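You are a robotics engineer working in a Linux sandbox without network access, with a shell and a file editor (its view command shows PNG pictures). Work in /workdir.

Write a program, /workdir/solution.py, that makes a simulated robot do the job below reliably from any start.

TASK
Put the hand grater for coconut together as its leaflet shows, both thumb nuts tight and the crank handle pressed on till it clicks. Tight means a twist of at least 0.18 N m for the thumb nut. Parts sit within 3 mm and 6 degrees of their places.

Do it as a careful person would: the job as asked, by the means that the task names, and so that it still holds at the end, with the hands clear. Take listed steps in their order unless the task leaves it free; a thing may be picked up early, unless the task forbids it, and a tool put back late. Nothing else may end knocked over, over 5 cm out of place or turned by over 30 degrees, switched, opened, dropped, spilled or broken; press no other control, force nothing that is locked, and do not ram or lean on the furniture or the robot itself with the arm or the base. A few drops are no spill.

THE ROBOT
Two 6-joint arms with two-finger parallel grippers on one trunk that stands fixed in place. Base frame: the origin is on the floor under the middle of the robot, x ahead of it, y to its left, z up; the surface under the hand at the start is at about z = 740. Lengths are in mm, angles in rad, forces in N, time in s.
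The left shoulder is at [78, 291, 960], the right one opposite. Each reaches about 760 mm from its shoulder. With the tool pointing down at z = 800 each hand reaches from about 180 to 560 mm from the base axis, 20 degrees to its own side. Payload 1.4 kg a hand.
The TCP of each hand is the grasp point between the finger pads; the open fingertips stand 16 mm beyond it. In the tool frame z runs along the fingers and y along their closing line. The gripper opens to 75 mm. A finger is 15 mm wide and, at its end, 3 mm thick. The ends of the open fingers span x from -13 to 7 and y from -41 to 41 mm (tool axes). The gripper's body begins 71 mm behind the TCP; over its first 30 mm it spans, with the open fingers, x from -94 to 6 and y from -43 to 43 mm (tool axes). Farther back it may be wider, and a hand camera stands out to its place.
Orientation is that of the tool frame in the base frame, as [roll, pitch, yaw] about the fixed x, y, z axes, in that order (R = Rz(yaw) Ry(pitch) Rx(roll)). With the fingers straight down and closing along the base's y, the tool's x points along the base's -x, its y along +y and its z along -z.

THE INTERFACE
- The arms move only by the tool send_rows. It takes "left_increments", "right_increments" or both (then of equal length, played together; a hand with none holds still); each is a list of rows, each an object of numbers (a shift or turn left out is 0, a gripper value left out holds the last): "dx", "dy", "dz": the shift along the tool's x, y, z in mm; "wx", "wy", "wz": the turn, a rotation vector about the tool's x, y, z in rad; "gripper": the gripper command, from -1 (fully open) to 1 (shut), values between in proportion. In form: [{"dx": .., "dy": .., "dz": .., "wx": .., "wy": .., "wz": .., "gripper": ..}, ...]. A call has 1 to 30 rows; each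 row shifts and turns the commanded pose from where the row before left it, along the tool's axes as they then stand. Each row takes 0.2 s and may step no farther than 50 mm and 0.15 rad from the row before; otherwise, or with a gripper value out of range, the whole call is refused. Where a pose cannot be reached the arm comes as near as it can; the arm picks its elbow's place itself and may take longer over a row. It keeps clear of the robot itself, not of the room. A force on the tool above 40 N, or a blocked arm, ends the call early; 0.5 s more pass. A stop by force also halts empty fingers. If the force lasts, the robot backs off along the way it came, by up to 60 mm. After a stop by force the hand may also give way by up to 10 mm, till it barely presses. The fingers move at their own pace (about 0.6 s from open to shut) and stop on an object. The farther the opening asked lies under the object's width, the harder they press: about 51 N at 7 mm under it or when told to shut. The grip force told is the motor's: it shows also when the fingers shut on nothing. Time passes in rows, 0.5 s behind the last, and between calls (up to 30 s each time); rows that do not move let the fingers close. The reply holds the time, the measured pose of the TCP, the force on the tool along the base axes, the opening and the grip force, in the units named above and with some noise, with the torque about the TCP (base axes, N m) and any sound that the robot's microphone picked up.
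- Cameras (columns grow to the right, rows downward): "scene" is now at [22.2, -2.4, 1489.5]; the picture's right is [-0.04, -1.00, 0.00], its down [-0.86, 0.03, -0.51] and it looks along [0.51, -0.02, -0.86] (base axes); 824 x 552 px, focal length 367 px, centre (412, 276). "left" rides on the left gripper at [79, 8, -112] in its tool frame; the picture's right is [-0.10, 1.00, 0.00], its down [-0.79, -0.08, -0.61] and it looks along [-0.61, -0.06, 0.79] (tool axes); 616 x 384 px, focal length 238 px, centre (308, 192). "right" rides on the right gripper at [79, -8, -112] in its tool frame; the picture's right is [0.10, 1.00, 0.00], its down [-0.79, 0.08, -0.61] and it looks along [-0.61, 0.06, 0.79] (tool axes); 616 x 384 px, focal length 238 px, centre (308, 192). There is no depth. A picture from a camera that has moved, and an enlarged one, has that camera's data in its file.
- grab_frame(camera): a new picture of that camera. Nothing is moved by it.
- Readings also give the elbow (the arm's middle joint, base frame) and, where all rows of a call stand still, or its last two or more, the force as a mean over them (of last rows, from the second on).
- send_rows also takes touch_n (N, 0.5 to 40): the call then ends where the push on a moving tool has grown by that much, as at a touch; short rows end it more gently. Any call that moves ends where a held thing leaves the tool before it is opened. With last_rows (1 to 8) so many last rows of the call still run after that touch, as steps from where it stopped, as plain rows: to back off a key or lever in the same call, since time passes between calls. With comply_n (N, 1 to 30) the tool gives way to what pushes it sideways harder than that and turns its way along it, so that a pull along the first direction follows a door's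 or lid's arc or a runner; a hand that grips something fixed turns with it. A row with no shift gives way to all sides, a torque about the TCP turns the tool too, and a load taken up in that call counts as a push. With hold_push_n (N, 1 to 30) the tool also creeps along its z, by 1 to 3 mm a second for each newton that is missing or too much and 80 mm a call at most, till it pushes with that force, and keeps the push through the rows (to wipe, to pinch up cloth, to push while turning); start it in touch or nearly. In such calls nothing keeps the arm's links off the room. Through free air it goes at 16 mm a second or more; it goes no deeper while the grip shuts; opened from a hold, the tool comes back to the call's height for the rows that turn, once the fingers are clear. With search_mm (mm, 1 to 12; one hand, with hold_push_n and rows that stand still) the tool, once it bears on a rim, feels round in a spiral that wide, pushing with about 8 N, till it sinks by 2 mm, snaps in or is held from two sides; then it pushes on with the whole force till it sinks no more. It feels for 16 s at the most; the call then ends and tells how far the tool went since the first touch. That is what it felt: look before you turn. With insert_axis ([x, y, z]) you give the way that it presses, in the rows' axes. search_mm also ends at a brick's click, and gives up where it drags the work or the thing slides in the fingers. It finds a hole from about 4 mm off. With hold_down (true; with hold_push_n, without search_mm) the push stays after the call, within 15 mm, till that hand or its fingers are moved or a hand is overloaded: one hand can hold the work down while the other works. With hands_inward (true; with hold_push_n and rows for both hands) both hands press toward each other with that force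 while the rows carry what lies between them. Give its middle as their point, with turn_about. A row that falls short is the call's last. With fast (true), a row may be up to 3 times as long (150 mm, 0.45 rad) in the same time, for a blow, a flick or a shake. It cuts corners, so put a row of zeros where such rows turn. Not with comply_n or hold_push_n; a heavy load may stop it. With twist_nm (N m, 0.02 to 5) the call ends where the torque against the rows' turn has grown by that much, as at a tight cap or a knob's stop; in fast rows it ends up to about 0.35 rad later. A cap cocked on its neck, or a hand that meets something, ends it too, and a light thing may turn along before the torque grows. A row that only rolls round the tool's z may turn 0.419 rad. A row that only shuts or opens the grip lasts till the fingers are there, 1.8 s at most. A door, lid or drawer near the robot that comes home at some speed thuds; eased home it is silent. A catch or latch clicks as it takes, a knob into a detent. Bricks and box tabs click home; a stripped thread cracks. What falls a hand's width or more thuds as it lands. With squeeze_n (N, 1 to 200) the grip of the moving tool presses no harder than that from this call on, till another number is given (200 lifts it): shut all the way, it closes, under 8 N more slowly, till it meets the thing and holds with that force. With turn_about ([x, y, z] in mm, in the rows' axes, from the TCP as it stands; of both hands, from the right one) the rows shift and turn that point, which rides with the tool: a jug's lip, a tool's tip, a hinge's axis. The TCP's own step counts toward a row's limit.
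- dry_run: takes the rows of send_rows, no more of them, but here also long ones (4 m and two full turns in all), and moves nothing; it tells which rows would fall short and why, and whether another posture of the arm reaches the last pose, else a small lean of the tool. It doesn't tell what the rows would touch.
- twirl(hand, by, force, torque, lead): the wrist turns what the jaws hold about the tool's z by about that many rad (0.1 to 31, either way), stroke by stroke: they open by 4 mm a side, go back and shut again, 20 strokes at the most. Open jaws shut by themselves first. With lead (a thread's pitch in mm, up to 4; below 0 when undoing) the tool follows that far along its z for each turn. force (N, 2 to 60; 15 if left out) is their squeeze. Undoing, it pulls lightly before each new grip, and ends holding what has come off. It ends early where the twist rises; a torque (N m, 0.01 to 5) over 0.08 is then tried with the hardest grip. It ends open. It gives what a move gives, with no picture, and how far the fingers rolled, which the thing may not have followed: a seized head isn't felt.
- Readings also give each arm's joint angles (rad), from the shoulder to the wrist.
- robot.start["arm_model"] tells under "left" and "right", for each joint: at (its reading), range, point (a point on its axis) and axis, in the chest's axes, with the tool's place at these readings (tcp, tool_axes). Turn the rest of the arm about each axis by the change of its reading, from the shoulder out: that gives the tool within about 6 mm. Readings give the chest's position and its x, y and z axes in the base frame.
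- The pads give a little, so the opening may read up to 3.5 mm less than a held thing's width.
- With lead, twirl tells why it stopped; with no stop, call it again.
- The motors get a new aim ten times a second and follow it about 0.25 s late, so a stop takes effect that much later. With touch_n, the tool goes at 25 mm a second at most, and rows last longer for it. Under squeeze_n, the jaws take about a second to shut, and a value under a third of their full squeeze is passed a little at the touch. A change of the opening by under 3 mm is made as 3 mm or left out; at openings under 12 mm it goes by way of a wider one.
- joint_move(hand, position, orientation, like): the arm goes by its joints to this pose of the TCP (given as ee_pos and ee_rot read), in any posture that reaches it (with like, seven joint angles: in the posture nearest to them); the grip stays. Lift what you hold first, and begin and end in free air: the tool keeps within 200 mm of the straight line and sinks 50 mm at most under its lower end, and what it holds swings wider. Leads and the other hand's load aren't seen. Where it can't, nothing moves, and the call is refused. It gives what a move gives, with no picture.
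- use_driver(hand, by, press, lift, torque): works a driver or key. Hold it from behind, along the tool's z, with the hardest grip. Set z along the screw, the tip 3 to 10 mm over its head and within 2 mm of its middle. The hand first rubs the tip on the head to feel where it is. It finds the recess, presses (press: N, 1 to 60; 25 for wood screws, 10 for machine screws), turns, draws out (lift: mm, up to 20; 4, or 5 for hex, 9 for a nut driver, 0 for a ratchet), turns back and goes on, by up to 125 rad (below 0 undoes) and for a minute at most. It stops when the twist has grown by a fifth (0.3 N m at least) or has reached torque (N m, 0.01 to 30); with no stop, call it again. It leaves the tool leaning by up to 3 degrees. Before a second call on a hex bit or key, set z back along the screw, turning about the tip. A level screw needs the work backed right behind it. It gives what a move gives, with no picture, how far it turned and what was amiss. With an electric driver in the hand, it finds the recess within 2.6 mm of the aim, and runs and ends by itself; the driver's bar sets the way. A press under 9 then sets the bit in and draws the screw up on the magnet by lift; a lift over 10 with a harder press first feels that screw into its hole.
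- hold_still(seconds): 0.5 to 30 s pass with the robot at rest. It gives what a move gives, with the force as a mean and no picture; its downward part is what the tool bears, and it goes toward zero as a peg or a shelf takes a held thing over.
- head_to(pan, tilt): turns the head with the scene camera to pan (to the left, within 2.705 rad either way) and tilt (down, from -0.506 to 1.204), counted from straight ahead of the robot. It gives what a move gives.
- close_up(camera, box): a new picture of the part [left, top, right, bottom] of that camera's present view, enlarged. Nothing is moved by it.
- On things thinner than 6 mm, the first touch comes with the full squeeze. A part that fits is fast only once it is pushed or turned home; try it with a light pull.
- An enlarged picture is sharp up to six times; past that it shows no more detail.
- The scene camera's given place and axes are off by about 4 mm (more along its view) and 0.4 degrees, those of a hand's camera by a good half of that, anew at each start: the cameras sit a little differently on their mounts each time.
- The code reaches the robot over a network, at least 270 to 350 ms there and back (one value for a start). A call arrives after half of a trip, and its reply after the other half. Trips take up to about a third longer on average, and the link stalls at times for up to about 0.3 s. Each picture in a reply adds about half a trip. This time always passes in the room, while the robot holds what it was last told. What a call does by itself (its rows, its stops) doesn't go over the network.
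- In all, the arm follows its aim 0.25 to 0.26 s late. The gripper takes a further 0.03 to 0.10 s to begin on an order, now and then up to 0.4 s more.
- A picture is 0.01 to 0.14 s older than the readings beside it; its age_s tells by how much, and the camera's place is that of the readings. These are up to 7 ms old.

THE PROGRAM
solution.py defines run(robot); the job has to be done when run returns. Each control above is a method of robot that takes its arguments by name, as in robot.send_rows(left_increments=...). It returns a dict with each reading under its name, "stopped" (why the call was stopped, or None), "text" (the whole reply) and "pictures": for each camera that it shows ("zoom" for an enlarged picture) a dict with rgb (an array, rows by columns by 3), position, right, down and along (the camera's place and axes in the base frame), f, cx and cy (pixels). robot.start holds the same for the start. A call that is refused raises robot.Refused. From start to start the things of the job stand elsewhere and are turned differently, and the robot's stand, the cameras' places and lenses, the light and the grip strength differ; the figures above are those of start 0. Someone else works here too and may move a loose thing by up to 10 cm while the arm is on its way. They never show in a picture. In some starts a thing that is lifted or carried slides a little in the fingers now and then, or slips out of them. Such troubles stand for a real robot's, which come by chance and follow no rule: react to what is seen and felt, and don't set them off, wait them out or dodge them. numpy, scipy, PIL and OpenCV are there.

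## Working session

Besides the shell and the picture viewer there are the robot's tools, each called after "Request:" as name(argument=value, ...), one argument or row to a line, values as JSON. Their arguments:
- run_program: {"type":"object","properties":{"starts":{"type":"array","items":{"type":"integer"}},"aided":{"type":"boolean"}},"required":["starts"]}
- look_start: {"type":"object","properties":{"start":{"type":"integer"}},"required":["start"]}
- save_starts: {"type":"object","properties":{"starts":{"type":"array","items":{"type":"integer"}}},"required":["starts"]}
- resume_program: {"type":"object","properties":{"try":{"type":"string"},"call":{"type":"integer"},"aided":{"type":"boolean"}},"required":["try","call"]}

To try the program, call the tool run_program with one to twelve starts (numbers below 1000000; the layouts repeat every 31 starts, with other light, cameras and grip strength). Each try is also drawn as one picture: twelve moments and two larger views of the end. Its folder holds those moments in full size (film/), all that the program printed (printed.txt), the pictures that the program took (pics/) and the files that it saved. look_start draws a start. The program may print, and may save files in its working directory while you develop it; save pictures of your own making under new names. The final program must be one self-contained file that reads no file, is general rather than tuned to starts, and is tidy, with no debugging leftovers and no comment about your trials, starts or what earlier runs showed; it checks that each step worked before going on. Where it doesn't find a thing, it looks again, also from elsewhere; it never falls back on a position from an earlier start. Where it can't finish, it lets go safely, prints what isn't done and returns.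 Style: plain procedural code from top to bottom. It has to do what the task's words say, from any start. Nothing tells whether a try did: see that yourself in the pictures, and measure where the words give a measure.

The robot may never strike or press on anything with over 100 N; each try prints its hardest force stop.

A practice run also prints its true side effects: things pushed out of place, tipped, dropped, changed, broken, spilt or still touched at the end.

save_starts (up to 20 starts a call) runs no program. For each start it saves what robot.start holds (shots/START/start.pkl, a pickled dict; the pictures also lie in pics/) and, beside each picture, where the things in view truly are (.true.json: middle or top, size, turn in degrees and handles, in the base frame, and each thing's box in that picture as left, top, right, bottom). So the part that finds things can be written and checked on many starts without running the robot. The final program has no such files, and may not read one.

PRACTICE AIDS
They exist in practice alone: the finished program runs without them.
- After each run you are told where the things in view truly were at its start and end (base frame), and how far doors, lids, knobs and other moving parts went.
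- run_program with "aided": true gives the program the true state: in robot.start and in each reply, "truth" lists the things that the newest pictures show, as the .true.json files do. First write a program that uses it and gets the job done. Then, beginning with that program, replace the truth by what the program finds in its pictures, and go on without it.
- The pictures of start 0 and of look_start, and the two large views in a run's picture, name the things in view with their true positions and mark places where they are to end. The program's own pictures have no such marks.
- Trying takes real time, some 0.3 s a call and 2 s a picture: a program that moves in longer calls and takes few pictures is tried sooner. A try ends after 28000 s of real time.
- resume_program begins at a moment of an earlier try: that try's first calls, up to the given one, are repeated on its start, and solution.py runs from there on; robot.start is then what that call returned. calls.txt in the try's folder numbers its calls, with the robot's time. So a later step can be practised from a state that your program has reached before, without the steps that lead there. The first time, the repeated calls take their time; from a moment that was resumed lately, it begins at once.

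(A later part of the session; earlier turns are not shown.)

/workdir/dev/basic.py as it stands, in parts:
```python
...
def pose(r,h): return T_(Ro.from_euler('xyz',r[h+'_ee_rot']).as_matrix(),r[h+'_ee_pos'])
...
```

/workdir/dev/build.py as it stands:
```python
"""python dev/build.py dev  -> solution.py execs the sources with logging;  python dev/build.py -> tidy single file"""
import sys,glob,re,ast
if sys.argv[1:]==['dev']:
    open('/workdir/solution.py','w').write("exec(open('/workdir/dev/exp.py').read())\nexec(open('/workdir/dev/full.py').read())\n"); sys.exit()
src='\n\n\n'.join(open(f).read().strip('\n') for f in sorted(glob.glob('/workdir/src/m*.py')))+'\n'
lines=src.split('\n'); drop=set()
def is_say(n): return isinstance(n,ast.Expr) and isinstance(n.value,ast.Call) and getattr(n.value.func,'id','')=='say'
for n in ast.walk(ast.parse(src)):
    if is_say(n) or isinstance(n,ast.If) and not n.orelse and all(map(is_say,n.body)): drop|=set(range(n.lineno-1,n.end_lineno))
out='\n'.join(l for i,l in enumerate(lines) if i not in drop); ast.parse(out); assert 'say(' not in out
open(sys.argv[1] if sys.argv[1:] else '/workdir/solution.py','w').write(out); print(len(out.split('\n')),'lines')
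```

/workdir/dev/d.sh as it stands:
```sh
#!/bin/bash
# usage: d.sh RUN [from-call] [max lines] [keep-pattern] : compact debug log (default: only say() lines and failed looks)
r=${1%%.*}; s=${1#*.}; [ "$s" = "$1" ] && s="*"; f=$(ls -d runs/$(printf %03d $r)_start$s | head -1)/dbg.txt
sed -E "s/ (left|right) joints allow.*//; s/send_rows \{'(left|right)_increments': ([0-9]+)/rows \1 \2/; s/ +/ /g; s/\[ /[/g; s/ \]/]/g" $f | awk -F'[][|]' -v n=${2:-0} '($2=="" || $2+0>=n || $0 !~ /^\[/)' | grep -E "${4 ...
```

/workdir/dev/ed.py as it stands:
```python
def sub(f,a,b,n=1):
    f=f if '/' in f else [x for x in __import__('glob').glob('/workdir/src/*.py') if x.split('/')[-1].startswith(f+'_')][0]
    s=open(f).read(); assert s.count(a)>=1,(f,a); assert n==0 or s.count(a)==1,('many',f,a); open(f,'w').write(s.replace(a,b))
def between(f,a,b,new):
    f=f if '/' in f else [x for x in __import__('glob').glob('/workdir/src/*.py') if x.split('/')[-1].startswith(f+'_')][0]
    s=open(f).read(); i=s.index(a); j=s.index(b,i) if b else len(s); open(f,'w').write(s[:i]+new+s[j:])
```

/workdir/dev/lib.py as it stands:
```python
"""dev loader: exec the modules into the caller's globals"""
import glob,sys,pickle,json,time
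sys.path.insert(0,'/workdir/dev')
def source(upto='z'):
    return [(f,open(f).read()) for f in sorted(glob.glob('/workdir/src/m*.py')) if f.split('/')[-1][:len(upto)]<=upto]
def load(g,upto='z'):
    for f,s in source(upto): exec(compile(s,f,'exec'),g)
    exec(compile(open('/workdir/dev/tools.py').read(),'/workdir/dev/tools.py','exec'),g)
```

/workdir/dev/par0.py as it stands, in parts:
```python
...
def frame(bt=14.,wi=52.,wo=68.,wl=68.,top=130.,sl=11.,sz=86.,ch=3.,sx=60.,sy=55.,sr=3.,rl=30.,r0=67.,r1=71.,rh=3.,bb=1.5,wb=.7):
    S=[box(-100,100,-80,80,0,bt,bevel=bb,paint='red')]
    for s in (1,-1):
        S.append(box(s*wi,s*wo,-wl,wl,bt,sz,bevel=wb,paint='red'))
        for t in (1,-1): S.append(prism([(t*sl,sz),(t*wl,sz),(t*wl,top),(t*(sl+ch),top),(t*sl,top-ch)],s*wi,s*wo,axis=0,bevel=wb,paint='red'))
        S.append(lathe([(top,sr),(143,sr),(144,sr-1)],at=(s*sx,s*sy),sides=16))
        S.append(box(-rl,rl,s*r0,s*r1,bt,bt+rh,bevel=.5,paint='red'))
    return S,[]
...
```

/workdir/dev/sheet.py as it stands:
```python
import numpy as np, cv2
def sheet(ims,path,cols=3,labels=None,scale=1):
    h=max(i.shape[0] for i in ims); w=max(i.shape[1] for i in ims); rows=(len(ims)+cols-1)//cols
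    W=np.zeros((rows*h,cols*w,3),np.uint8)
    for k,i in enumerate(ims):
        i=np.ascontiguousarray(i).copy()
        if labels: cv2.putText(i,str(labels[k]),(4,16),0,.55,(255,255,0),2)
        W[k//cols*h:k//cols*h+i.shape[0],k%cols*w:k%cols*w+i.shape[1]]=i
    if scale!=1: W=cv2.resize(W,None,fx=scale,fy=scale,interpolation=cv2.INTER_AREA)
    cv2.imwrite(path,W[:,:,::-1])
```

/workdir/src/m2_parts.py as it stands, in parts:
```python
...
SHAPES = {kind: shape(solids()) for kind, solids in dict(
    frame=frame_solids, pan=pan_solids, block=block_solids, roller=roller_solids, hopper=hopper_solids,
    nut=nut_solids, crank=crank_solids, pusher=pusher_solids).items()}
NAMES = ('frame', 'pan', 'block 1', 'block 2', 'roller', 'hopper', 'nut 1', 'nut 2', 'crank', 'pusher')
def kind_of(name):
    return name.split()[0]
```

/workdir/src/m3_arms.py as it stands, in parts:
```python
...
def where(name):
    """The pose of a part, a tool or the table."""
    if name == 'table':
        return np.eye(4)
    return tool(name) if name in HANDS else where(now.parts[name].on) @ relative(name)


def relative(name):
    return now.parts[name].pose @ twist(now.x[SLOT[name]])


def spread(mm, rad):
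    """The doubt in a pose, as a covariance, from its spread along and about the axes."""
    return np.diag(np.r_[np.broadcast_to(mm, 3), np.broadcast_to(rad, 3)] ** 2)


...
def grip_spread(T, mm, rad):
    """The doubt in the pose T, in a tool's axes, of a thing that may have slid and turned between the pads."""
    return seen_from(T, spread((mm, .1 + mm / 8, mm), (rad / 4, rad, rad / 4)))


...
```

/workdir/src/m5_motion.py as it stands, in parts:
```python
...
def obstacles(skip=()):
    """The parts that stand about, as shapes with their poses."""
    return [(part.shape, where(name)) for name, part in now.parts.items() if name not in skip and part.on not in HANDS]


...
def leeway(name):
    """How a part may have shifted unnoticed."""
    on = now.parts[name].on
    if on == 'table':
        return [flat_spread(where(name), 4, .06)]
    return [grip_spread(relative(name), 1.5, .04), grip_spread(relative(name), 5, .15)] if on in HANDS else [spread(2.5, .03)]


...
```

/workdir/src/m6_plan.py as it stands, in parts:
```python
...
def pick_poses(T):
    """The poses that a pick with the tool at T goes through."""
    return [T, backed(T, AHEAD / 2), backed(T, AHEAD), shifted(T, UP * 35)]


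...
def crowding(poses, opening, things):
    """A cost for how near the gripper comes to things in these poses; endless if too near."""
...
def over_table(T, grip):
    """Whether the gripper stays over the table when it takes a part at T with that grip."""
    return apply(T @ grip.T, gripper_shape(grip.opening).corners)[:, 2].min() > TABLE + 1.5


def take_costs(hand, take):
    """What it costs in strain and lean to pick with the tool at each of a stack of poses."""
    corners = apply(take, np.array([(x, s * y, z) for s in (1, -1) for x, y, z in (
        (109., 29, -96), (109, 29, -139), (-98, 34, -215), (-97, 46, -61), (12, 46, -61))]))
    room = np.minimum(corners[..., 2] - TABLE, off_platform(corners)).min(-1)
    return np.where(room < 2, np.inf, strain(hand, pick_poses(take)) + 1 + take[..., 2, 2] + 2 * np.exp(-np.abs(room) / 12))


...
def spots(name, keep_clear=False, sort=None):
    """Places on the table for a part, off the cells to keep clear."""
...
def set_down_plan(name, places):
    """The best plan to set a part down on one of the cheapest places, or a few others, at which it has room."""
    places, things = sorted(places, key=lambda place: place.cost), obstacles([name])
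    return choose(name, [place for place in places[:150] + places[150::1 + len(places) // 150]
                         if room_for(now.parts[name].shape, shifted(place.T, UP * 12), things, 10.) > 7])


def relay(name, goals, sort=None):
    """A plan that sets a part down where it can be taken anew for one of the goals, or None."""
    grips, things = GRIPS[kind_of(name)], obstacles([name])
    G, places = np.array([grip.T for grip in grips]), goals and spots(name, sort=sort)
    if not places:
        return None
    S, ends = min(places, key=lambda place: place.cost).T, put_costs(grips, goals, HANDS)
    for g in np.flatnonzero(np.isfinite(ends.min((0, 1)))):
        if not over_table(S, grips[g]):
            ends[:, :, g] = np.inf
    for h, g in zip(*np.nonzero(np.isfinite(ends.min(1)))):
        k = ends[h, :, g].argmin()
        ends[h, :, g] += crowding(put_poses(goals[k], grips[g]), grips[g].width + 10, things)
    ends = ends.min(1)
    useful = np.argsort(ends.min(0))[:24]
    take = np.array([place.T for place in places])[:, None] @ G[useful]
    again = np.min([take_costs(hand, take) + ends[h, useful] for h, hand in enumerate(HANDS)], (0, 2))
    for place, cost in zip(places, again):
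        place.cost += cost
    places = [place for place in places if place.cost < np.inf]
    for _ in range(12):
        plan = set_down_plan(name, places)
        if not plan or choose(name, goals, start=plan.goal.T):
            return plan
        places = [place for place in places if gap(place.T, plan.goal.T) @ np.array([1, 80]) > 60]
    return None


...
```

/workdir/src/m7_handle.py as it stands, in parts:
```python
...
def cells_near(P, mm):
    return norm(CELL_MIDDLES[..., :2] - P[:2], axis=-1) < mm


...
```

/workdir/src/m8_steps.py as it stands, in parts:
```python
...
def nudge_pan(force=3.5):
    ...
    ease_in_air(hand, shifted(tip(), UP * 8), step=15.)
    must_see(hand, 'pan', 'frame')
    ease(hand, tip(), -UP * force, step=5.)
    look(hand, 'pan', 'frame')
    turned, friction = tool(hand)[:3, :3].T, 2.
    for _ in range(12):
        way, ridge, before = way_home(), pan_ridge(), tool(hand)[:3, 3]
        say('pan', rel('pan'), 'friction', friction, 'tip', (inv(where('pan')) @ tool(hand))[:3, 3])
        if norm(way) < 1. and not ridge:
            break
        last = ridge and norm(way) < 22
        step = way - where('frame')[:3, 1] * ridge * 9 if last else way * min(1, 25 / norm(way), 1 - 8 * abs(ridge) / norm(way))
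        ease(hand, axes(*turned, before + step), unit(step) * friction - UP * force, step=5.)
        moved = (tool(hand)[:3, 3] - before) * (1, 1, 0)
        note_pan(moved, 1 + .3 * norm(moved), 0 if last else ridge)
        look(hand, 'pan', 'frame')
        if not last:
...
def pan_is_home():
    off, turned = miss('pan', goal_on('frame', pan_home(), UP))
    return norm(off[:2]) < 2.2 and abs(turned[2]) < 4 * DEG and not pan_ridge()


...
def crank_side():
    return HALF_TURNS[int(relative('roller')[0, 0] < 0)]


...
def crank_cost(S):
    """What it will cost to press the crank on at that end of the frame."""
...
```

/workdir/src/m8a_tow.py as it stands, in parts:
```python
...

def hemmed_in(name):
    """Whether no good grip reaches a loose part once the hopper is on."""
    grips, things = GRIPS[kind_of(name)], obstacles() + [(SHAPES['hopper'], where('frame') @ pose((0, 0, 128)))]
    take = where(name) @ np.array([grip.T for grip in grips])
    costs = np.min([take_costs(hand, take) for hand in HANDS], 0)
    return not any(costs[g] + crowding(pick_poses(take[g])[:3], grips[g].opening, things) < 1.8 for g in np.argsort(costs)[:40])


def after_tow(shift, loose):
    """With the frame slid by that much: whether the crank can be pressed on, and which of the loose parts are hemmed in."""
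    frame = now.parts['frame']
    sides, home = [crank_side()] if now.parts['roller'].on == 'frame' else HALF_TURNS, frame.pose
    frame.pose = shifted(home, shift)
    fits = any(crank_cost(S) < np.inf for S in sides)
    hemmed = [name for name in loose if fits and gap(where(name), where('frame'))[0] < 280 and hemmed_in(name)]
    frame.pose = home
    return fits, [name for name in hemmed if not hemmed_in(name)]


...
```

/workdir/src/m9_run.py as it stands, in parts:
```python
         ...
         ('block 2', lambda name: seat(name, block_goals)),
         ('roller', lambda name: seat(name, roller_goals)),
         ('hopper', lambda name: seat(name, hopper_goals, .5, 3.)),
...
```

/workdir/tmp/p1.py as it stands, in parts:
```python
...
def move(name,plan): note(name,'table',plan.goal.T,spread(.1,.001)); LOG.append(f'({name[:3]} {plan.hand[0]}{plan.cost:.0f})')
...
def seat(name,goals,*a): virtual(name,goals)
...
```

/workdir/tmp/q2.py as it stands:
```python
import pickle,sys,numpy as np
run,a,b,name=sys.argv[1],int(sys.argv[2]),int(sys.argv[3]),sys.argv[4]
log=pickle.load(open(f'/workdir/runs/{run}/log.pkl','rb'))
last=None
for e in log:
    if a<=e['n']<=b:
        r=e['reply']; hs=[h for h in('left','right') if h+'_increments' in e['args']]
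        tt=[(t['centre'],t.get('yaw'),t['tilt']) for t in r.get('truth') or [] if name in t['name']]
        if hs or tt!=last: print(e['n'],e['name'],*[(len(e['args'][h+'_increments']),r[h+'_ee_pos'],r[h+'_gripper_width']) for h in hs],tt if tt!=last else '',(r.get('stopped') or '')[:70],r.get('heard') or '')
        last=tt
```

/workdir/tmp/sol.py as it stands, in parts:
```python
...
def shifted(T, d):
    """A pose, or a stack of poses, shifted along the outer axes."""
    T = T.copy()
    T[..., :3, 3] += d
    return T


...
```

```bash
cd /workdir; grep -n "NAMES" src/m2_parts.py; cat > tmp/e1.py <<'E'
import sys; sys.path.insert(0,'dev')
from ed import *
sub('m6',"[:, 2].min() > TABLE + 1.5\n","[:, 2].min() > TABLE + 2.5\n")
between('m8a',"def hemmed_in(name):","def after_tow",'''def easy_to_take(name, things, limit):
    """Whether some grip takes a loose part from among these things for less than that cost."""
    grips = GRIPS[kind_of(name)]
    take = where(name) @ np.array([grip.T for grip in grips])
    costs = np.min([take_costs(hand, take) for hand in HANDS], 0)
    return any(costs[g] + crowding(pick_poses(take[g])[:3], grips[g].opening, things) < limit for g in np.argsort(costs)[:40])


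def hemmed_in(name):
    """Whether the grater, as it will be by then, keeps the hands from a loose part."""
    if gap(where(name), where('frame'))[0] > 280:
        return False
    built = [('roller', S @ pose((0, 0, 100))) for S in HALF_TURNS] + [('hopper', pose((0, 0, 128)))]
    built = [(SHAPES[kind], where('frame') @ T) for kind, T in built if NAMES.index(kind) < NAMES.index(name)]
    others = obstacles([n for n, part in now.parts.items() if 'frame' in (n, part.on)])
    return any(not easy_to_take(name, obstacles() + built, limit) and easy_to_take(name, others, limit - .7) for limit in (2.2, 4, 20))


''')
sub('m8a',"""    hemmed = [name for name in loose if fits and gap(where(name), where('frame'))[0] < 280 and hemmed_in(name)]
    frame.pose = home
    return fits, [name for name in hemmed if not hemmed_in(name)]""","""    hemmed = [name for name in loose if fits and hemmed_in(name)]
    frame.pose = home
    return fits, hemmed""")
sub('m8a',"""    sides, home = [crank_side()] if now.parts['roller'].on == 'frame' else HALF_TURNS, frame.pose
    frame.pose = shifted(home, shift)
    fits = any(crank_cost(S) < np.inf for S in sides)
""","""    home, frame.pose = frame.pose, shifted(frame.pose, shift)
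    fits = any(crank_cost(S) < np.inf for S in HALF_TURNS)
""")
open('/workdir/src/m8a_tow.py','a').write('''

def fit_roller(name):
    """Parts that the grater would hem in are moved off while they can still be taken."""
    for other_part in NAMES[NAMES.index(name) + 1:]:
        if now.parts[name].on == 'table' and hemmed_in(other_part):
            plan = set_down_plan(other_part, spots(other_part, cells_near(where('frame')[:3, 3], 190)))
            if plan:
                move(other_part, plan)
    seat(name, roller_goals)
''')
sub('m9',"('roller', lambda name: seat(name, roller_goals))","('roller', fit_roller)")
E
python tmp/e1.py; (timeout 560 python tmp/p1.py 0,2,4,5,8,12,13 sv > tmp/sv.txt 2>&1 &) ; timeout 560 python tmp/p1.py 0,1,2,3,4,5,6,7,8,9,10,11,12,13,14,15,16,17,18,19 > tmp/optc.txt 2>&1; cut -c1-260 tmp/optc.txt; echo; cut -c1-260 tmp/sv.txt
```

```text
69:NAMES = ('frame', 'pan', 'block 1', 'block 2', 'roller', 'hopper', 'nut 1', 'nut 2', 'crank', 'pusher')
 0 pa l1.5 nudge r1.5 (rol r2) (pus l1) TOW r50 -105,-15 571>469 nudge r0.3 bl l0.5 bl r1.1 ro r1.3 ho l0.9/30 nu r0.7/15 [r10/140] nu r1.3/30 [r10/140] cr r1.7 pu l1.4 5s
 1 pa l1.3 nudge l0.7 (rol r2) TOW l50 -90,-30 572>479 nudge r0.3 bl r1.2 bl l1.6 ro r2.3 ho l0.5/20 nu r0.9/15 [l30/150] nu r0.9/15 [r10/125] (cra r2) cr r1.2 pu r1.4 6s
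 2 pa l1.6 nudge l1.3 (blo l1) (rol r2) (nut r1) TOW l50 -120,15 590>474 nudge l0.3 bl l0.3 bl l0.5 ro r1.4 ho l1.1/20 nu r0.6/0 [l10/140] nu r3.1/45 [l10/140] cr l1.2 pu r1.5 9s
 3 pa r1.3 nudge r0.8 (blo r1) (rol r3) (nut r2) TOW r60 -120,15 590>476 nudge r0.3 bl r0.4 bl r0.7 (pus r1) ro r2.2 ho l3.1/50 nu r1.0/0 [r10/140] nu r1.2/30 [r10/130] (pus r1) cr r1.6 pu r1.2 10s
 4 pa r1.3 nudge r0.6 (rol r2) TOW r50 -75,0 546>471 nudge r0.3 bl r0.6 bl r0.3 ro r1.2 ho r0.9/30 nu r0.4/0 [r30/140] nu r0.8/15 [r10/150] cr r1.0 pu r1.0 3s
 5 pa l1.1 nudge l0.8 (rol r2) (nut r1) TOW l50 -105,0 569>475 nudge l0.3 bl l0.4 (blo l2) bl l0.8 ro r1.3 ho l1.2/20 nu l0.5/0 [l30/150] nu r0.8/15 [r10/120] cr r1.0 pu r1.6 7s
 6 pa l1.2 nudge l0.7 (blo l0) (blo r1) (rol r2) TOW r60 -150,-15 619>491 nudge l0.3 bl l0.3 bl r0.4 ro r2.5 ho l0.5/10 nu l1.1/15 [l30/150] nu r1.2/30 [l20/110] (pus r1) cr r1.3 pu r1.3 7s
 7 (pan l1) (pan r1) (blo l1) (rol l2) (hop r4) (nut r1) TOW r50 -195,15 678>488 pa r1.3 nudge l0.4 nudge l0.2 bl l0.3 bl l0.7 ro l2.4 ho r1.7/40 nu r1.0/15 [l30/150] nu l1.8/30 [l20/100] cr r2.1 pu r2.9 21s
 8 pa l1.7 nudge l1.0 (rol l3) (pus r2) (cra r3) (nut r2) TOW r50 -105,-135 621>477 nudge r0.3 bl r0.5 bl r0.6 ro r3.2 ho l3.3/50 nu r0.5/0 [r0/125] nu r0.9/15 [r10/140] cr r1.5 pu r1.2 9s
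 9 pa l1.2 nudge r0.5 nudge r0.3 bl r1.0 bl r0.9 (nut r1) ro r2.4 ho l2.6/40 nu r0.9/15 [l30/140] nu r1.0/15 [r40/75] (cra r3) cr r1.3 pu r1.3 3s
10 pa l1.2 nudge l0.5 nudge l0.3 (blo l1) bl l0.3 bl l0.7 ro l2.3 ho l0.3/10 nu l0.6/0 [l30/150] nu l1.4/30 [l30/80] (pus l1) cr l1.2 pu l1.0 6s
11 pa l1.1 nudge l0.7 (blo l1) (blo r1) (rol r2) (cra r2) TOW r60 -150,-45 622>470 nudge l0.3 bl l0.3 bl r0.3 ro r1.2 ho l1.0/20 nu r1.0/0 [r10/130] nu r0.8/15 [l30/150] cr r1.2 pu r1.5 8s
12 pa l1.2 nudge l0.6 (rol l2) (nut l1) TOW l50 -90,0 570>481 nudge l0.3 bl l0.4 bl l1.2 ro l1.1 ho l2.0/40 nu l1.4/30 [l10/125] nu l1.1/15 [l10/120] cr l1.0 pu l1.2 7s
13 pa l1.3 nudge r0.8 (rol r2) TOW r50 -105,0 581>485 nudge r0.3 bl r0.9 bl l0.7 ro r1.7 ho l1.1/30 nu r1.1/15 [l30/150] nu r1.0/15 [r40/80] cr r1.1 pu r1.4 3s
14 pa l1.1 nudge l0.5 nudge l0.3 bl l2.0 bl l2.3 ro l1.2 ho l0.5/0 nu l0.5/0 [l30/150] nu l1.2/15 [r70/70] cr l1.4 pu l1.5 2s
15 pa l1.1 nudge l0.8 (rol l1) (cra r2) (nut r2) TOW r50 -120,-90 623>476 nudge r0.3 (blo l2) bl l0.6 bl r0.8 ro l2.3 ho l1.2/30 nu r0.8/0 [r10/140] nu r1.1/15 [r10/130] (pus r1) cr r1.2 pu r1.2 8s
16 pa l1.0 nudge l0.5 (rol l3) TOW l50 -60,0 523>466 nudge l0.2 bl l1.6 bl l1.8 ro l1.2 ho l0.3/0 nu l0.5/0 [l30/150] nu l1.4/30 [l10/150] cr l1.6 pu l1.0 4s
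17 pa l1.9 nudge r0.5 nudge r0.3 bl r1.2 (blo l3) bl l0.8 ro r3.1 ho l1.5/30 nu r0.8/0 [l30/150] nu r0.8/15 [r40/85] (pus r1) (cra r3) cr r1.2 pu r1.5 5s
18 pa l1.1 nudge l0.5 (rol l4) TOW l50 -60,0 528>469 nudge l0.2 bl l0.3 bl l0.3 (pus r2) ro l1.4 ho l0.7/20 nu l0.4/0 [l30/150] nu l0.8/15 [l10/150] cr l1.3 (pus r2) pu l0.9 8s
19 pa l1.3 nudge r0.7 (blo l0) (rol r2) TOW r50 -90,0 559>473 nudge r0.3 bl l0.8 bl r0.6 ro r1.2 ho l1.8/40 nu r0.8/0 [r10/140] nu r0.9/15 [r10/130] cr r1.0 pu r1.2 5s

 0 pa l1.5 nudge r1.2 (rol l3) (pus r2) (cra r1) TOW r50 -105,-15 571>469 nudge r0.3 bl l0.6 bl r1.1 ro l1.3 ho l1.0/30 nu r0.8/0 [r10/140] nu r1.3/30 [r10/140] cr r1.2 pu r1.2 5s
 2 pa l1.6 nudge l1.2 (rol l1) (blo r1) (nut l2) TOW r40 -120,0 586>476 nudge l0.3 bl r0.6 bl l0.8 ro l2.2 ho l1.0/20 nu l0.6/0 [r30/150] nu r3.2/45 [l10/115] cr r2.7 pu r1.5 8s
 4 pa r1.3 nudge r0.6 (rol r2) TOW r50 -75,-15 554>479 nudge r0.3 bl r0.7 bl r0.4 ro r2.1 ho r1.0/30 nu r0.4/0 [r30/140] nu r1.1/0 [r10/140] (pus r1) cr r1.2 pu r1.1 3s
 5 pa l1.1 nudge r0.8 (rol l2) (nut r1) TOW r60 -105,-15 571>469 nudge r0.3 (blo r2) bl l0.5 bl r0.5 ro l1.2 ho l1.3/30 nu l0.5/0 [l30/150] nu r0.8/15 [r10/115] cr r1.2 pu r1.4 7s
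 8 pa l1.7 nudge l1.0 (cra r4) (nut l2) (pus r4) (rol l3) (nut r2) TOW r50 -105,-135 619>476 nudge r0.3 bl r1.0 bl r0.6 ro l2.5 (hop l4) ho r1.3/40 nu l1.2/15 [r0/125] nu r1.4/30 [r10/130] cr r1.2 pu r1.3 11s
12 pa l1.2 nudge l0.7 (rol l2) (nut l2) TOW l50 -90,-30 570>478 nudge l0.3 bl l0.3 bl l1.0 ro l1.2 ho l2.2/40 nu l1.4/30 [l30/135] nu l0.8/0 [l10/150] cr l1.2 pu l1.0 8s
13 pa l1.3 nudge r0.8 (rol l3) TOW r50 -120,0 584>474 nudge r0.3 bl r1.0 (blo r2) bl l0.7 ro l1.3 ho l1.2/30 nu r1.1/15 [l30/150] nu r1.1/15 [r40/75] cr r1.2 pu r1.4 4s
```

```bash
cd /workdir; dev/d.sh 43.2 0 400 "TOW|tow \[|TROUBLE|STOP" | cut -c1-170 | sed -E 's/\([^)]*\)//' | head -60
```

```text
[100|155] TROUBLE pan the pan is not in the middle
[149|242] TOW right [-75. 0. 0.] ['roller'] [-60. -51.29 110.47 -1.7 1.7 0.79] 2.1 596.0099070169547 527.3217469049351
[170|285] TOW right [-75. 0. 0.] [] [-60. -51.29 110.47 -1.7 1.7 0.79] 2.1 596.047148728419 527.3506131803623
[181|309] tow [-11.54 0.33 0.] 8.0 [0. 0. 1.11 1.32 0.01 -1.3] 
[182|310] tow [-20.03 -1.6 0.] 9.015280801736058 [0. 0. 0.82 0.6 0.2 -2.48] 
[183|311] tow [-28.49 -3.62 0.] 10.395363851416278 [0. 0. -0.35 0.41 0.49 -2.73] 
[184|312] tow [-37.91 -5.13 0.] 11.787039544481868 [0. 0. -0.23 0.04 0.51 -3.54] 
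[185|314] tow [-47.07 -6.19 0.] 13.074048469636015 [0. 0. -0.34 -0.05 0.79 -3.18] 
[186|315] tow [-57.53 -6.11 0.] 14.40364111358372 [0. 0. -0.23 -0.37 1.05 -3.18] 
[187|316] tow [-68.61 -3.7 0.] 15.57519664037654 [0. 0. -0.01 -0.38 1.38 -2.93] 
[191|321] TOW left [-15. 30. 0.] [] [-60. 48.71 113.53 1.7 -1.7 0.79] 1.0 558.1906226012491 531.9037032071094
[202|345] tow [-3.15 8.14 0.] 8.000000000000004 [0. 0. 1.37 -0.8 0.09 0.84] 
[203|346] tow [-6.83 15.75 0.] 9.357720473371447 [0. 0. 1. -0.94 0.17 0.85] 
[204|347] tow [-9.89 22.75 0.] 10.74453359468749 [0. 0. 0.83 -0.73 0.26 0.79] 
[205|348] tow [-11.31 24.42 0.] 11.804051014239402 [0. 0. 0.59 -0.79 0.47 0.65] 
[286|504] TOW left [-45. 60. 0.] ['hopper'] [-60. 49. 113.73 1.58 -1.58 0.91] 1.5 537.9911499095472 473.63839207182275
[307|538] TOW left [-45. 45. 0.] [] [-60. 49. 113.73 1.58 -1.58 0.91] 1.8 537.7474566710212 478.7401759179627
[317|557] tow [-5.97 8.56 0.] 11.999999999999996 [0. 0. 1.27 -0.16 0.1 0.84] 
[318|558] tow [-11.86 16.02 0.] 13.167461259807554 [0. 0. 0.88 -0.18 0.22 0.91] 
[319|559] tow [-20.18 25.41 0.] 14.439315738206886 [0. 0. 0.75 -0.05 0.26 0.59] 
[320|561] tow [-30.35 34.44 0.] 15.345951440285106 [0. 0. 0.98 -0.04 0.3 0.86] 
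[321|562] tow [-39.63 42.44 0.] 16.11715991824439 [0. 0. 0.51 0.13 0.55 1.09] 
[424|855] rows right 20, 'twist_nm': 0.25, 'squeeze_n': 20} pos [370.6 32.2 896.8] F [-0.5 1.4 1.4] M [-0.05 0.01 -0.09] w 26.2 g 15.9 STOP stopped in row 15 
[428|869] rows right 29, 'twist_nm': 0.4, 'squeeze_n': 35} pos [372.1 21.8 899.3] F [-0.4 -0.5 0.1] M [0.02 0.06 -0.06] w 25.9 g 32.8 STOP stopped in row 13 :
[531|1179] rows left 11, 'twist_nm': 0.25, 'squeeze_n': 20} pos [505.5 130.7 898.2] F [-1.3 -0.2 0.] M [0.23 0.12 -0.07] w 26.2 g 16.5 STOP stopped in row 5 : 
[535|1190] rows left 29, 'twist_nm': 0.4, 'squeeze_n': 35} pos [503.6 128.1 900.3] F [-0.8 1.5 0.7] M [-0.04 -0.07 0.] w 26.2 g 31.7 STOP stopped in row 8 : th
```

```bash
cd /workdir; python tmp/q2.py 043_start2 175 210 "grater frame" | cut -c1-160 | head -30; for s in 5 6 11 15; do dev/d.sh 43.$s 0 400 "TOW|tow \[" | cut -c1-100 | awk '/TOW/{print; next}{l=$0; n++; if (n%3==0) print l}'; done
```

```text
175 close_up [([545.0, 36.0, 812.0], 175.0, 0)]  
176 send_rows (9, [479.1, -55.6, 879.8], 36.0)   
178 send_rows (13, [480.7, -16.3, 845.8], 36.0)   
179 send_rows (1, [480.2, -16.4, 845.7], 15.8)   
181 send_rows (6, [469.0, -16.1, 846.7], 15.8) [([540.0, 31.0, 812.0], 173.0, 0)]  
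182 send_rows (2, [460.6, -18.2, 846.5], 16.1) [([533.0, 28.0, 812.0], 171.0, 0)]  
183 send_rows (2, [452.2, -20.4, 845.5], 15.8) [([526.0, 25.0, 812.0], 171.0, 0)]  
184 send_rows (2, [442.9, -22.1, 845.7], 15.8) [([518.0, 23.0, 812.0], 170.0, 0)]  
185 send_rows (2, [433.8, -23.4, 845.8], 16.1) [([509.0, 21.0, 812.0], 170.0, 0)]  
186 send_rows (2, [423.4, -23.6, 846.1], 16.1) [([499.0, 21.0, 812.0], 170.0, 0)]  
187 send_rows (2, [412.4, -21.5, 846.5], 16.1) [([489.0, 22.0, 812.0], 169.0, 0)]  
188 send_rows (7, [419.4, -23.4, 845.9], 16.1)   
189 send_rows (1, [415.3, -22.5, 847.0], 36.0)   
190 send_rows (4, [408.2, -53.7, 873.8], 36.0)   
192 send_rows (20, [217.5, -465.0, 1023.2], 36.0)   
193 send_rows (13, [449.7, 129.9, 969.8], 36.0)   
195 send_rows (3, [450.6, 129.6, 901.4], 36.0)   
197 send_rows (9, [449.7, 121.7, 893.5], 36.0)   
199 send_rows (13, [442.8, 83.7, 857.4], 36.0)   
200 send_rows (1, [442.1, 83.6, 857.5], 15.8)   
202 send_rows (3, [438.8, 91.6, 858.9], 16.1) [([486.0, 27.0, 812.0], 170.0, 0)]  
203 send_rows (1, [435.0, 99.0, 858.6], 16.1) [([483.0, 35.0, 812.0], 170.0, 0)]  
204 send_rows (1, [431.8, 105.8, 858.5], 15.8) [([479.0, 41.0, 812.0], 170.0, 0)]  
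205 send_rows (1, [430.4, 107.4, 858.3], 15.8) [([478.0, 43.0, 812.0], 170.0, 0)]  
206 send_rows (2, [431.0, 105.6, 857.5], 15.8)   
207 send_rows (1, [430.4, 106.1, 858.1], 36.0)   
208 send_rows (4, [435.7, 140.0, 883.3], 36.0)   
210 send_rows (27, [308.4, 76.7, 890.7], 42.0)   
[231|408] TOW left [-105. 0. 0.] ['nut 2'] [-60. 51. 110.27 1.58 1.58 -0.91] 1.6 568.6951027286074 4
[252|448] TOW left [-105. 0. 0.] [] [-60. 51. 110.27 1.58 1.58 -0.91] 1.6 568.8920123669858 474.6078
[265|476] tow [-40.59 -7.26 0.] 13.560752569380622 [0. 0. 1.63 0.31 -0.36 -1.67] ([501.0, -7.0, 812.
[268|480] tow [-97.12 -5.25 0.] 14.797016873720702 [0. 0. 0.58 1.02 0.25 -2.12] ([446.0, -8.0, 812.0
[232|411] TOW right [-165. -15. 0.] [] [-60. 51.53 110.71 1.82 1.82 -0.66] 3.2 612.5974036446298 479
[245|441] tow [-32.38 -3.59 0.] 14.386375842583163 [0. 0. -0.08 0.81 -1.45 -2.35] ([525.0, 55.0, 812
[248|445] tow [-73.89 -11.03 0.] 16.912556076280637 [0. 0. -0. 1.31 -0.79 -3.5] ([486.0, 48.0, 812.0
[251|449] tow [-126.87 -16.64 0.] 18.133739029682225 [0. 0. -0.16 1.42 -0.04 -3.36] ([434.0, 46.0, 8
[238|448] TOW left [-150. -30. 0.] ['crank'] [-60. 51. 110.27 1.58 1.58 -0.91] 1.6 618.8851538738774
[260|489] TOW left [-150. -30. 0.] [] [-60. 51. 110.27 1.58 1.58 -0.91] 1.6 618.8269618493254 473.91
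[273|517] tow [-34.62 -11.93 0.] 13.98968237145903 [0. 0. 1.35 -0.12 -0.35 -1.35] ([527.0, 48.0, 812
[276|521] tow [-84.84 -25.23 0.] 15.541795164052159 [0. 0. 0.73 0.55 0.2 -1.8] ([479.0, 31.0, 812.0]
[279|525] tow [-144.63 -32.78 0.] 15.955724338438692 [0. 0. 0.53 1.03 0.8 -1.9] ([421.0, 19.0, 812.0
[261|426] TOW right [-180. 0. 0.] ['nut 2'] [-60. 51.73 111. 1.93 1.93 -0.52] 3.8 625.8442829615555 
[282|462] TOW right [-180. 0. 0.] [] [-60. 51.73 111. 1.93 1.93 -0.52] 3.8 625.8379146864296 474.608
[295|487] tow [-31.44 1.92 0.] 14.114876785410143 [0. 0. 0.41 1.32 -1.88 -3.51] ([538.0, 38.0, 812.0
[298|491] tow [-69.93 -0.56 0.] 17.678006878870335 [0. 0. 0.89 1.67 -0.32 -4.96] ([504.0, 34.0, 812.
[301|495] tow [-122.56 -1.4 0.] 19.093655448834824 [0. 0. 0.25 1.53 0.22 -4.6] ([453.0, 36.0, 812.0]
[304|498] tow [-179.2 -0.04 0.] 19.414970929299137 [0. 0. 0.96 1.58 0.55 -4.73] ([397.0, 40.0, 812.0
```

```bash
cd /workdir; for s in 2 11; do dev/d.sh 43.$s 0 400 "\] pan |TROUBLE pan|nudge" | sed -E 's/(friction [0-9]\.[0-9])[0-9]*/\1/' | cut -c1-110 | head -24; done
```

```text
[86|126] nudge left 1.5915777705735068 [0. 3.59 20.77 2.03 -2.03 0.36]
[92|139] pan [0.17 36.22 22.94 -0.38 -0.55 0.98] friction 2.0 tip [2.43 5.29 21.5]
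[94|144] pan [0.05 2.99 18.08 0.02 -0.01 0.06] friction 1.4 tip [-0.98 8.92 23.3]
[96|148] pan [0.5 -0.63 18.11 0.02 -0.01 0.34] friction 1.2 tip [-1.37 8.8 23.07]
[99|152] pan [1.17 2.39 18.6 1.49 -0.99 1.02]
[100|155] TROUBLE pan the pan is not in the middle
[103|158] nudge left 1.686999202701811 [0. 3.59 20.77 2.03 -2.03 0.36]
[109|168] pan [1.62 3.11 18.73 2.93 -3.22 1.11] friction 2.0 tip [1.89 5.06 22.31]
[111|173] pan [-3.44 2.55 20.25 1.8 -0.58 0.64] friction 2.0 tip [1.78 -11.13 21.27]
[113|177] pan [-2.25 -2.76 17.96 0.02 -0. -0.03] friction 2.0 tip [3.64 -17.98 20.41]
[115|181] pan [1.32 1.02 17.82 0.06 0. 0.02] friction 1.5 tip [3.63 -16.78 20.85]
[117|185] pan [0.44 0.11 17.87 0.02 0.01 -0.14] friction 1.6 tip [3.6 -16.51 21.17]
[120|190] pan [0.94 0.29 17.82 0.04 0.01 -0.03]
[92|146] nudge left 0.8816370371805015 [0. -9.73 19.86 -1.93 1.93 0.52]
[98|161] pan [0.86 38.58 22.01 1.39 -3.16 177.99] friction 2.0 tip [-1.84 -13.51 20.42]
[100|166] pan [-0.91 9.47 20.42 0.05 -3.05 178.9] friction 1.4 tip [-3.11 -12.32 21.14]
[102|171] pan [-4.94 -5.73 15.58 -0.2 0.4 179.61] friction 1.4 tip [-9.89 -8.46 23.4]
[104|176] pan [-3. -3.39 14.98 2.23 -1.58 -178.3] friction 2.0 tip [-12.77 -11.18 23.86]
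[106|180] pan [-2.7 -2.33 14.61 1.5 -0.11 -178.18] friction 2.0 tip [-12.89 -19.98 24.15]
[108|184] pan [-2.21 -3.27 14.95 1.74 -1.04 -177.8] friction 2.6 tip [-13.57 -22.23 23.92]
[110|188] pan [-4.04 -2.86 14.76 1.18 0.02 -179.11] friction 2.6 tip [-14.01 -34.31 24.05]
[112|192] pan [2.39 0.57 17.91 0.01 0.11 179.86] friction 2.0 tip [-7.2 -33.34 21.12]
[114|197] pan [-4.43 0.16 18. 0.01 0.04 179.13] friction 1.4 tip [-6.57 -32.38 20.88]
[116|201] pan [0.59 -0.04 17.94 0.01 0.09 179.74] friction 1.2 tip [-6.2 -33.39 20.93]
[119|206] pan [-3.53 -0.86 14.82 -0.04 1. -178.98]
[120|208] TROUBLE pan the pan is not in the middle
[123|213] nudge left 1.544950822548652 [0. -8.57 20.04 -1.98 1.98 0.44]
[129|224] pan [1.25 0.13 17.77 -0.34 -1.52 -179.25] friction 2.0 tip [4.36 -4.73 21.02]
[131|228] pan [0.73 3.06 17.91 -0.01 -0.03 -179.55] friction 2.0 tip [4.03 -10.19 21.05]
[133|233] pan [-0.77 -2.39 17.89 -0.02 -0.43 -179.56] friction 1.4 tip [5.62 -9. 21.12]
[135|238] pan [1.04 2.99 17.93 -0.02 -0. -179.71] friction 0.7 tip [5.54 -7.6 21.1]
[137|242] pan [1.03 2.68 17.92 -0.03 -0. -179.73] friction 1.4 tip [5.62 -7.48 21.08]
[139|246] pan [0.39 -1.14 17.89 -0.02 -0.43 -179.62] friction 1.1 tip [6.26 -8.02 21.17]
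[141|250] pan [-0.03 1.5 17.92 -0.01 0.02 -179.72] friction 0.8 tip [5.97 -6.55 21.04]
[143|254] pan [0.38 0.95 17.9 -0.04 -0.04 -179.65] friction 1.0 tip [6.23 -6.67 21.11]
[145|258] pan [0.13 0.81 17.9 -0.01 -0.02 -179.64] friction 1.2 tip [6.16 -6.34 21.05]
[148|263] pan [0.08 0.89 17.93 0. -0. -179.61]
```

```bash
cd /workdir; cat > tmp/e1.py <<'E'
import sys; sys.path.insert(0,'dev')
from ed import *
sub('m5',"""    return [grip_spread(relative(name), 1.5, .04), grip_spread(relative(name), 5, .15)] if on in HANDS else [spread(2.5, .03)]""",
"""    if on in HANDS:
        return [grip_spread(relative(name), 1.5, .04), grip_spread(relative(name), 5, .15)]
    return [spread((2.5, 2.5, .7), (.025, .01, .03)) if name == 'pan' else spread(2.5, .03)]""")
sub('m8',"return norm(off[:2]) < 2.2 and abs(turned[2])","return norm(off[:2]) < 2.2 and abs(off[2]) < 1.2 and abs(turned[2])")
sub('m8',"""    for _ in range(12):
        way, ridge""","""    for tries in range(12):
        way, ridge""")
sub('m8',"if norm(way) < 1. and not ridge:","if norm(way) < 1 + .06 * tries and not ridge:")
E
python tmp/e1.py; python dev/build.py dev; cat dev/exp.py; sed -n 1,58p dev/tools.py
```

```text
import sys,traceback; sys.path.insert(0,'/workdir/dev')
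import lib; lib.load(globals()); wrap_dev()
def guarded(f,robot):
    try: f(robot)
    except Exception: say(traceback.format_exc()); print(traceback.format_exc()[-90:])
    finally: pickle.dump(DEV.log,open('log.pkl','wb'))
def show(p): say('PLAN',p.hand,f'cost {p.cost:.2f}','grip',untwist(p.grip.T),'goal',untwist(p.goal.pose))
def resume_all(robot,run,ck,first,last=None):
    restore(robot,f'/workdir/runs/{run}/ck{ck}.pkl'); DEV.aided=False
    names=[n for n,_ in STEPS]
    try:
        for n,step in STEPS[names.index(first):(names.index(last)+1 if last else None)]: persist(step,n); say('DONE',n)
    except Trouble as why: print(why)
    finish()
import pickle,json,time,os
from sheet import sheet
np.set_printoptions(precision=2,suppress=True,linewidth=200)
TRUE_NAMES={'grater frame':'frame','catch pan':'pan','bearing block':'block','pinned roller':'roller','feed hopper':'hopper','wooden pusher':'pusher','crank handle':'crank','thumb nut':'nut'}
def truth_poses(things):
    out={};cnt={}
    for t in things:
        k=TRUE_NAMES.get(t['name'])
        if not k or 'centre' not in t: continue
        n=k
        if k in('block','nut'): cnt[k]=cnt.get(k,0)+1; n=f'{k} {cnt[k]}'
        x,y,z=t['centre']; a=t['yaw']*DEG
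        if k=='roller': T=pose((x,y,763),(0,0,a+np.pi/2))@pose((-15,0,0))
        elif k=='crank': T=pose((x,y,753.5),(0,0,a-np.pi/2))@pose(w=(88*DEG,0,0))@pose((-34.5,0,27))
        else: T=pose((x,y,740),(0,0,a))
        out[n]=T
    return out
def overlay(view,names=None,scale=1,poses=None):
    im=cv2.resize(view.rgb,None,fx=scale,fy=scale,interpolation=cv2.INTER_CUBIC).copy()
    for n in names or now.parts:
        T=poses[n] if poses else inv(camera(view.hand))@where(n)
        p=edge_points(view,SHAPES[kind_of(n)],T,covers_in(view,n),spacing=3/scale)
        for x,y in (p.u+.5)*scale-.5: im[int(round(y)),int(round(x))]=(0,255,255)
    return im

def say(*a):
    open('dbg.txt','a').write(f"[{DEV.n}|{now.reply.get('time',0) if hasattr(now,'reply') else 0:.0f}] "+' '.join(str(x) for x in a)+'\n')
DEV=Bag(n=0,log=[],views=0,aided=True)
def brief(r,h):
    return f"pos {np.array(r[h+'_ee_pos'])} F {np.array(r[h+'_ft_force'])} M {np.array(r[h+'_torque'])} w {r[h+'_gripper_width']} g {r[h+'_grasp_force']}"
def wrap_dev():
    g=globals(); call0=g['call']; look0=g['look']
    def call_(name,**a):
        try: r=call0(name,**a)
        except Trouble as e: say('REFUSED',e); raise
        finally: DEV.n+=1
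        hs=[h for h in HANDS if h+'_increments' in a or a.get('hand')==h]
        if name not in('grab_frame','close_up'):
            extra=[l for l in r['text'].split('\n') if not any(l.startswith(k) for k in ('left_','right_','time','chest','head'))]
            say(name,{k:(len(v) if k.endswith('increments') else v) for k,v in a.items()},*[brief(r,h) for h in hs if h+'_ee_pos' in r],'STOP '+r['stopped'] if r.get('stopped') else '',*extra)
        if r.get('truth') and DEV.aided and hasattr(now,'ground'): ground_from_truth(r['truth'],True)
        DEV.log.append(dict(n=DEV.n,name=name,args=a,reply={k:v for k,v in r.items() if k!='pictures'}))
        return r
    def look_(hand,*names,**k):
        C0=tool(hand); t=time.time(); ok=look0(hand,*names,**k); d=gap(C0,tool(hand))
        say(f'look {hand} {names} ok={bool(ok)} f={now.view.f:.0f} {time.time()-t:.1f}s corr {d[0]:.1f}mm {d[1]/DEG:.2f}deg',*[f"{n[:3]}{n[-1] if ' ' in n else ''} {f.count}/{f.quality*100:.0f}/{f.painted*100:.0f}/{f.surprise:.1f}"+('' if f.good else '!') for n,f in now.fits.items() if f])
        keep_view(now.view)
        return ok
    g['call']=call_; g['look']=look_
def keep_view(v):
    os.makedirs('ov',exist_ok=True); cv2.imwrite(f'ov/{DEV.n:04d}.jpg',overlay(v)[...,::-1],[1,90])
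    pickle.dump(dict(hand=v.hand,rgb=v.rgb,f=v.f,centre=v.centre,read=now.read[v.hand],opening=opening_of(v.hand),C=camera(v.hand),mount=mount(v.hand),parts={n:(p.on,where(n)) for n,p in now.parts.items()},
        good={n:bool(f and f.good) for n,f in getattr(now,'fits',{}).items()}),open(f'ov/{DEV.n:04d}.pkl','wb'))
def checkpoint(tag=''):
    d={k:v for k,v in vars(now).items() if k not in('robot','view','fits','reply')}
    d['parts']={n:{k:v for k,v in vars(p).items() if k!='shape'} for n,p in now.parts.items()}
    d['reply']={k:v for k,v in now.reply.items() if k not in('pictures',)}
    pickle.dump((d,DEV.n),open(f'ck{DEV.n}.pkl','wb')); say('CHECKPOINT',DEV.n,tag)
```

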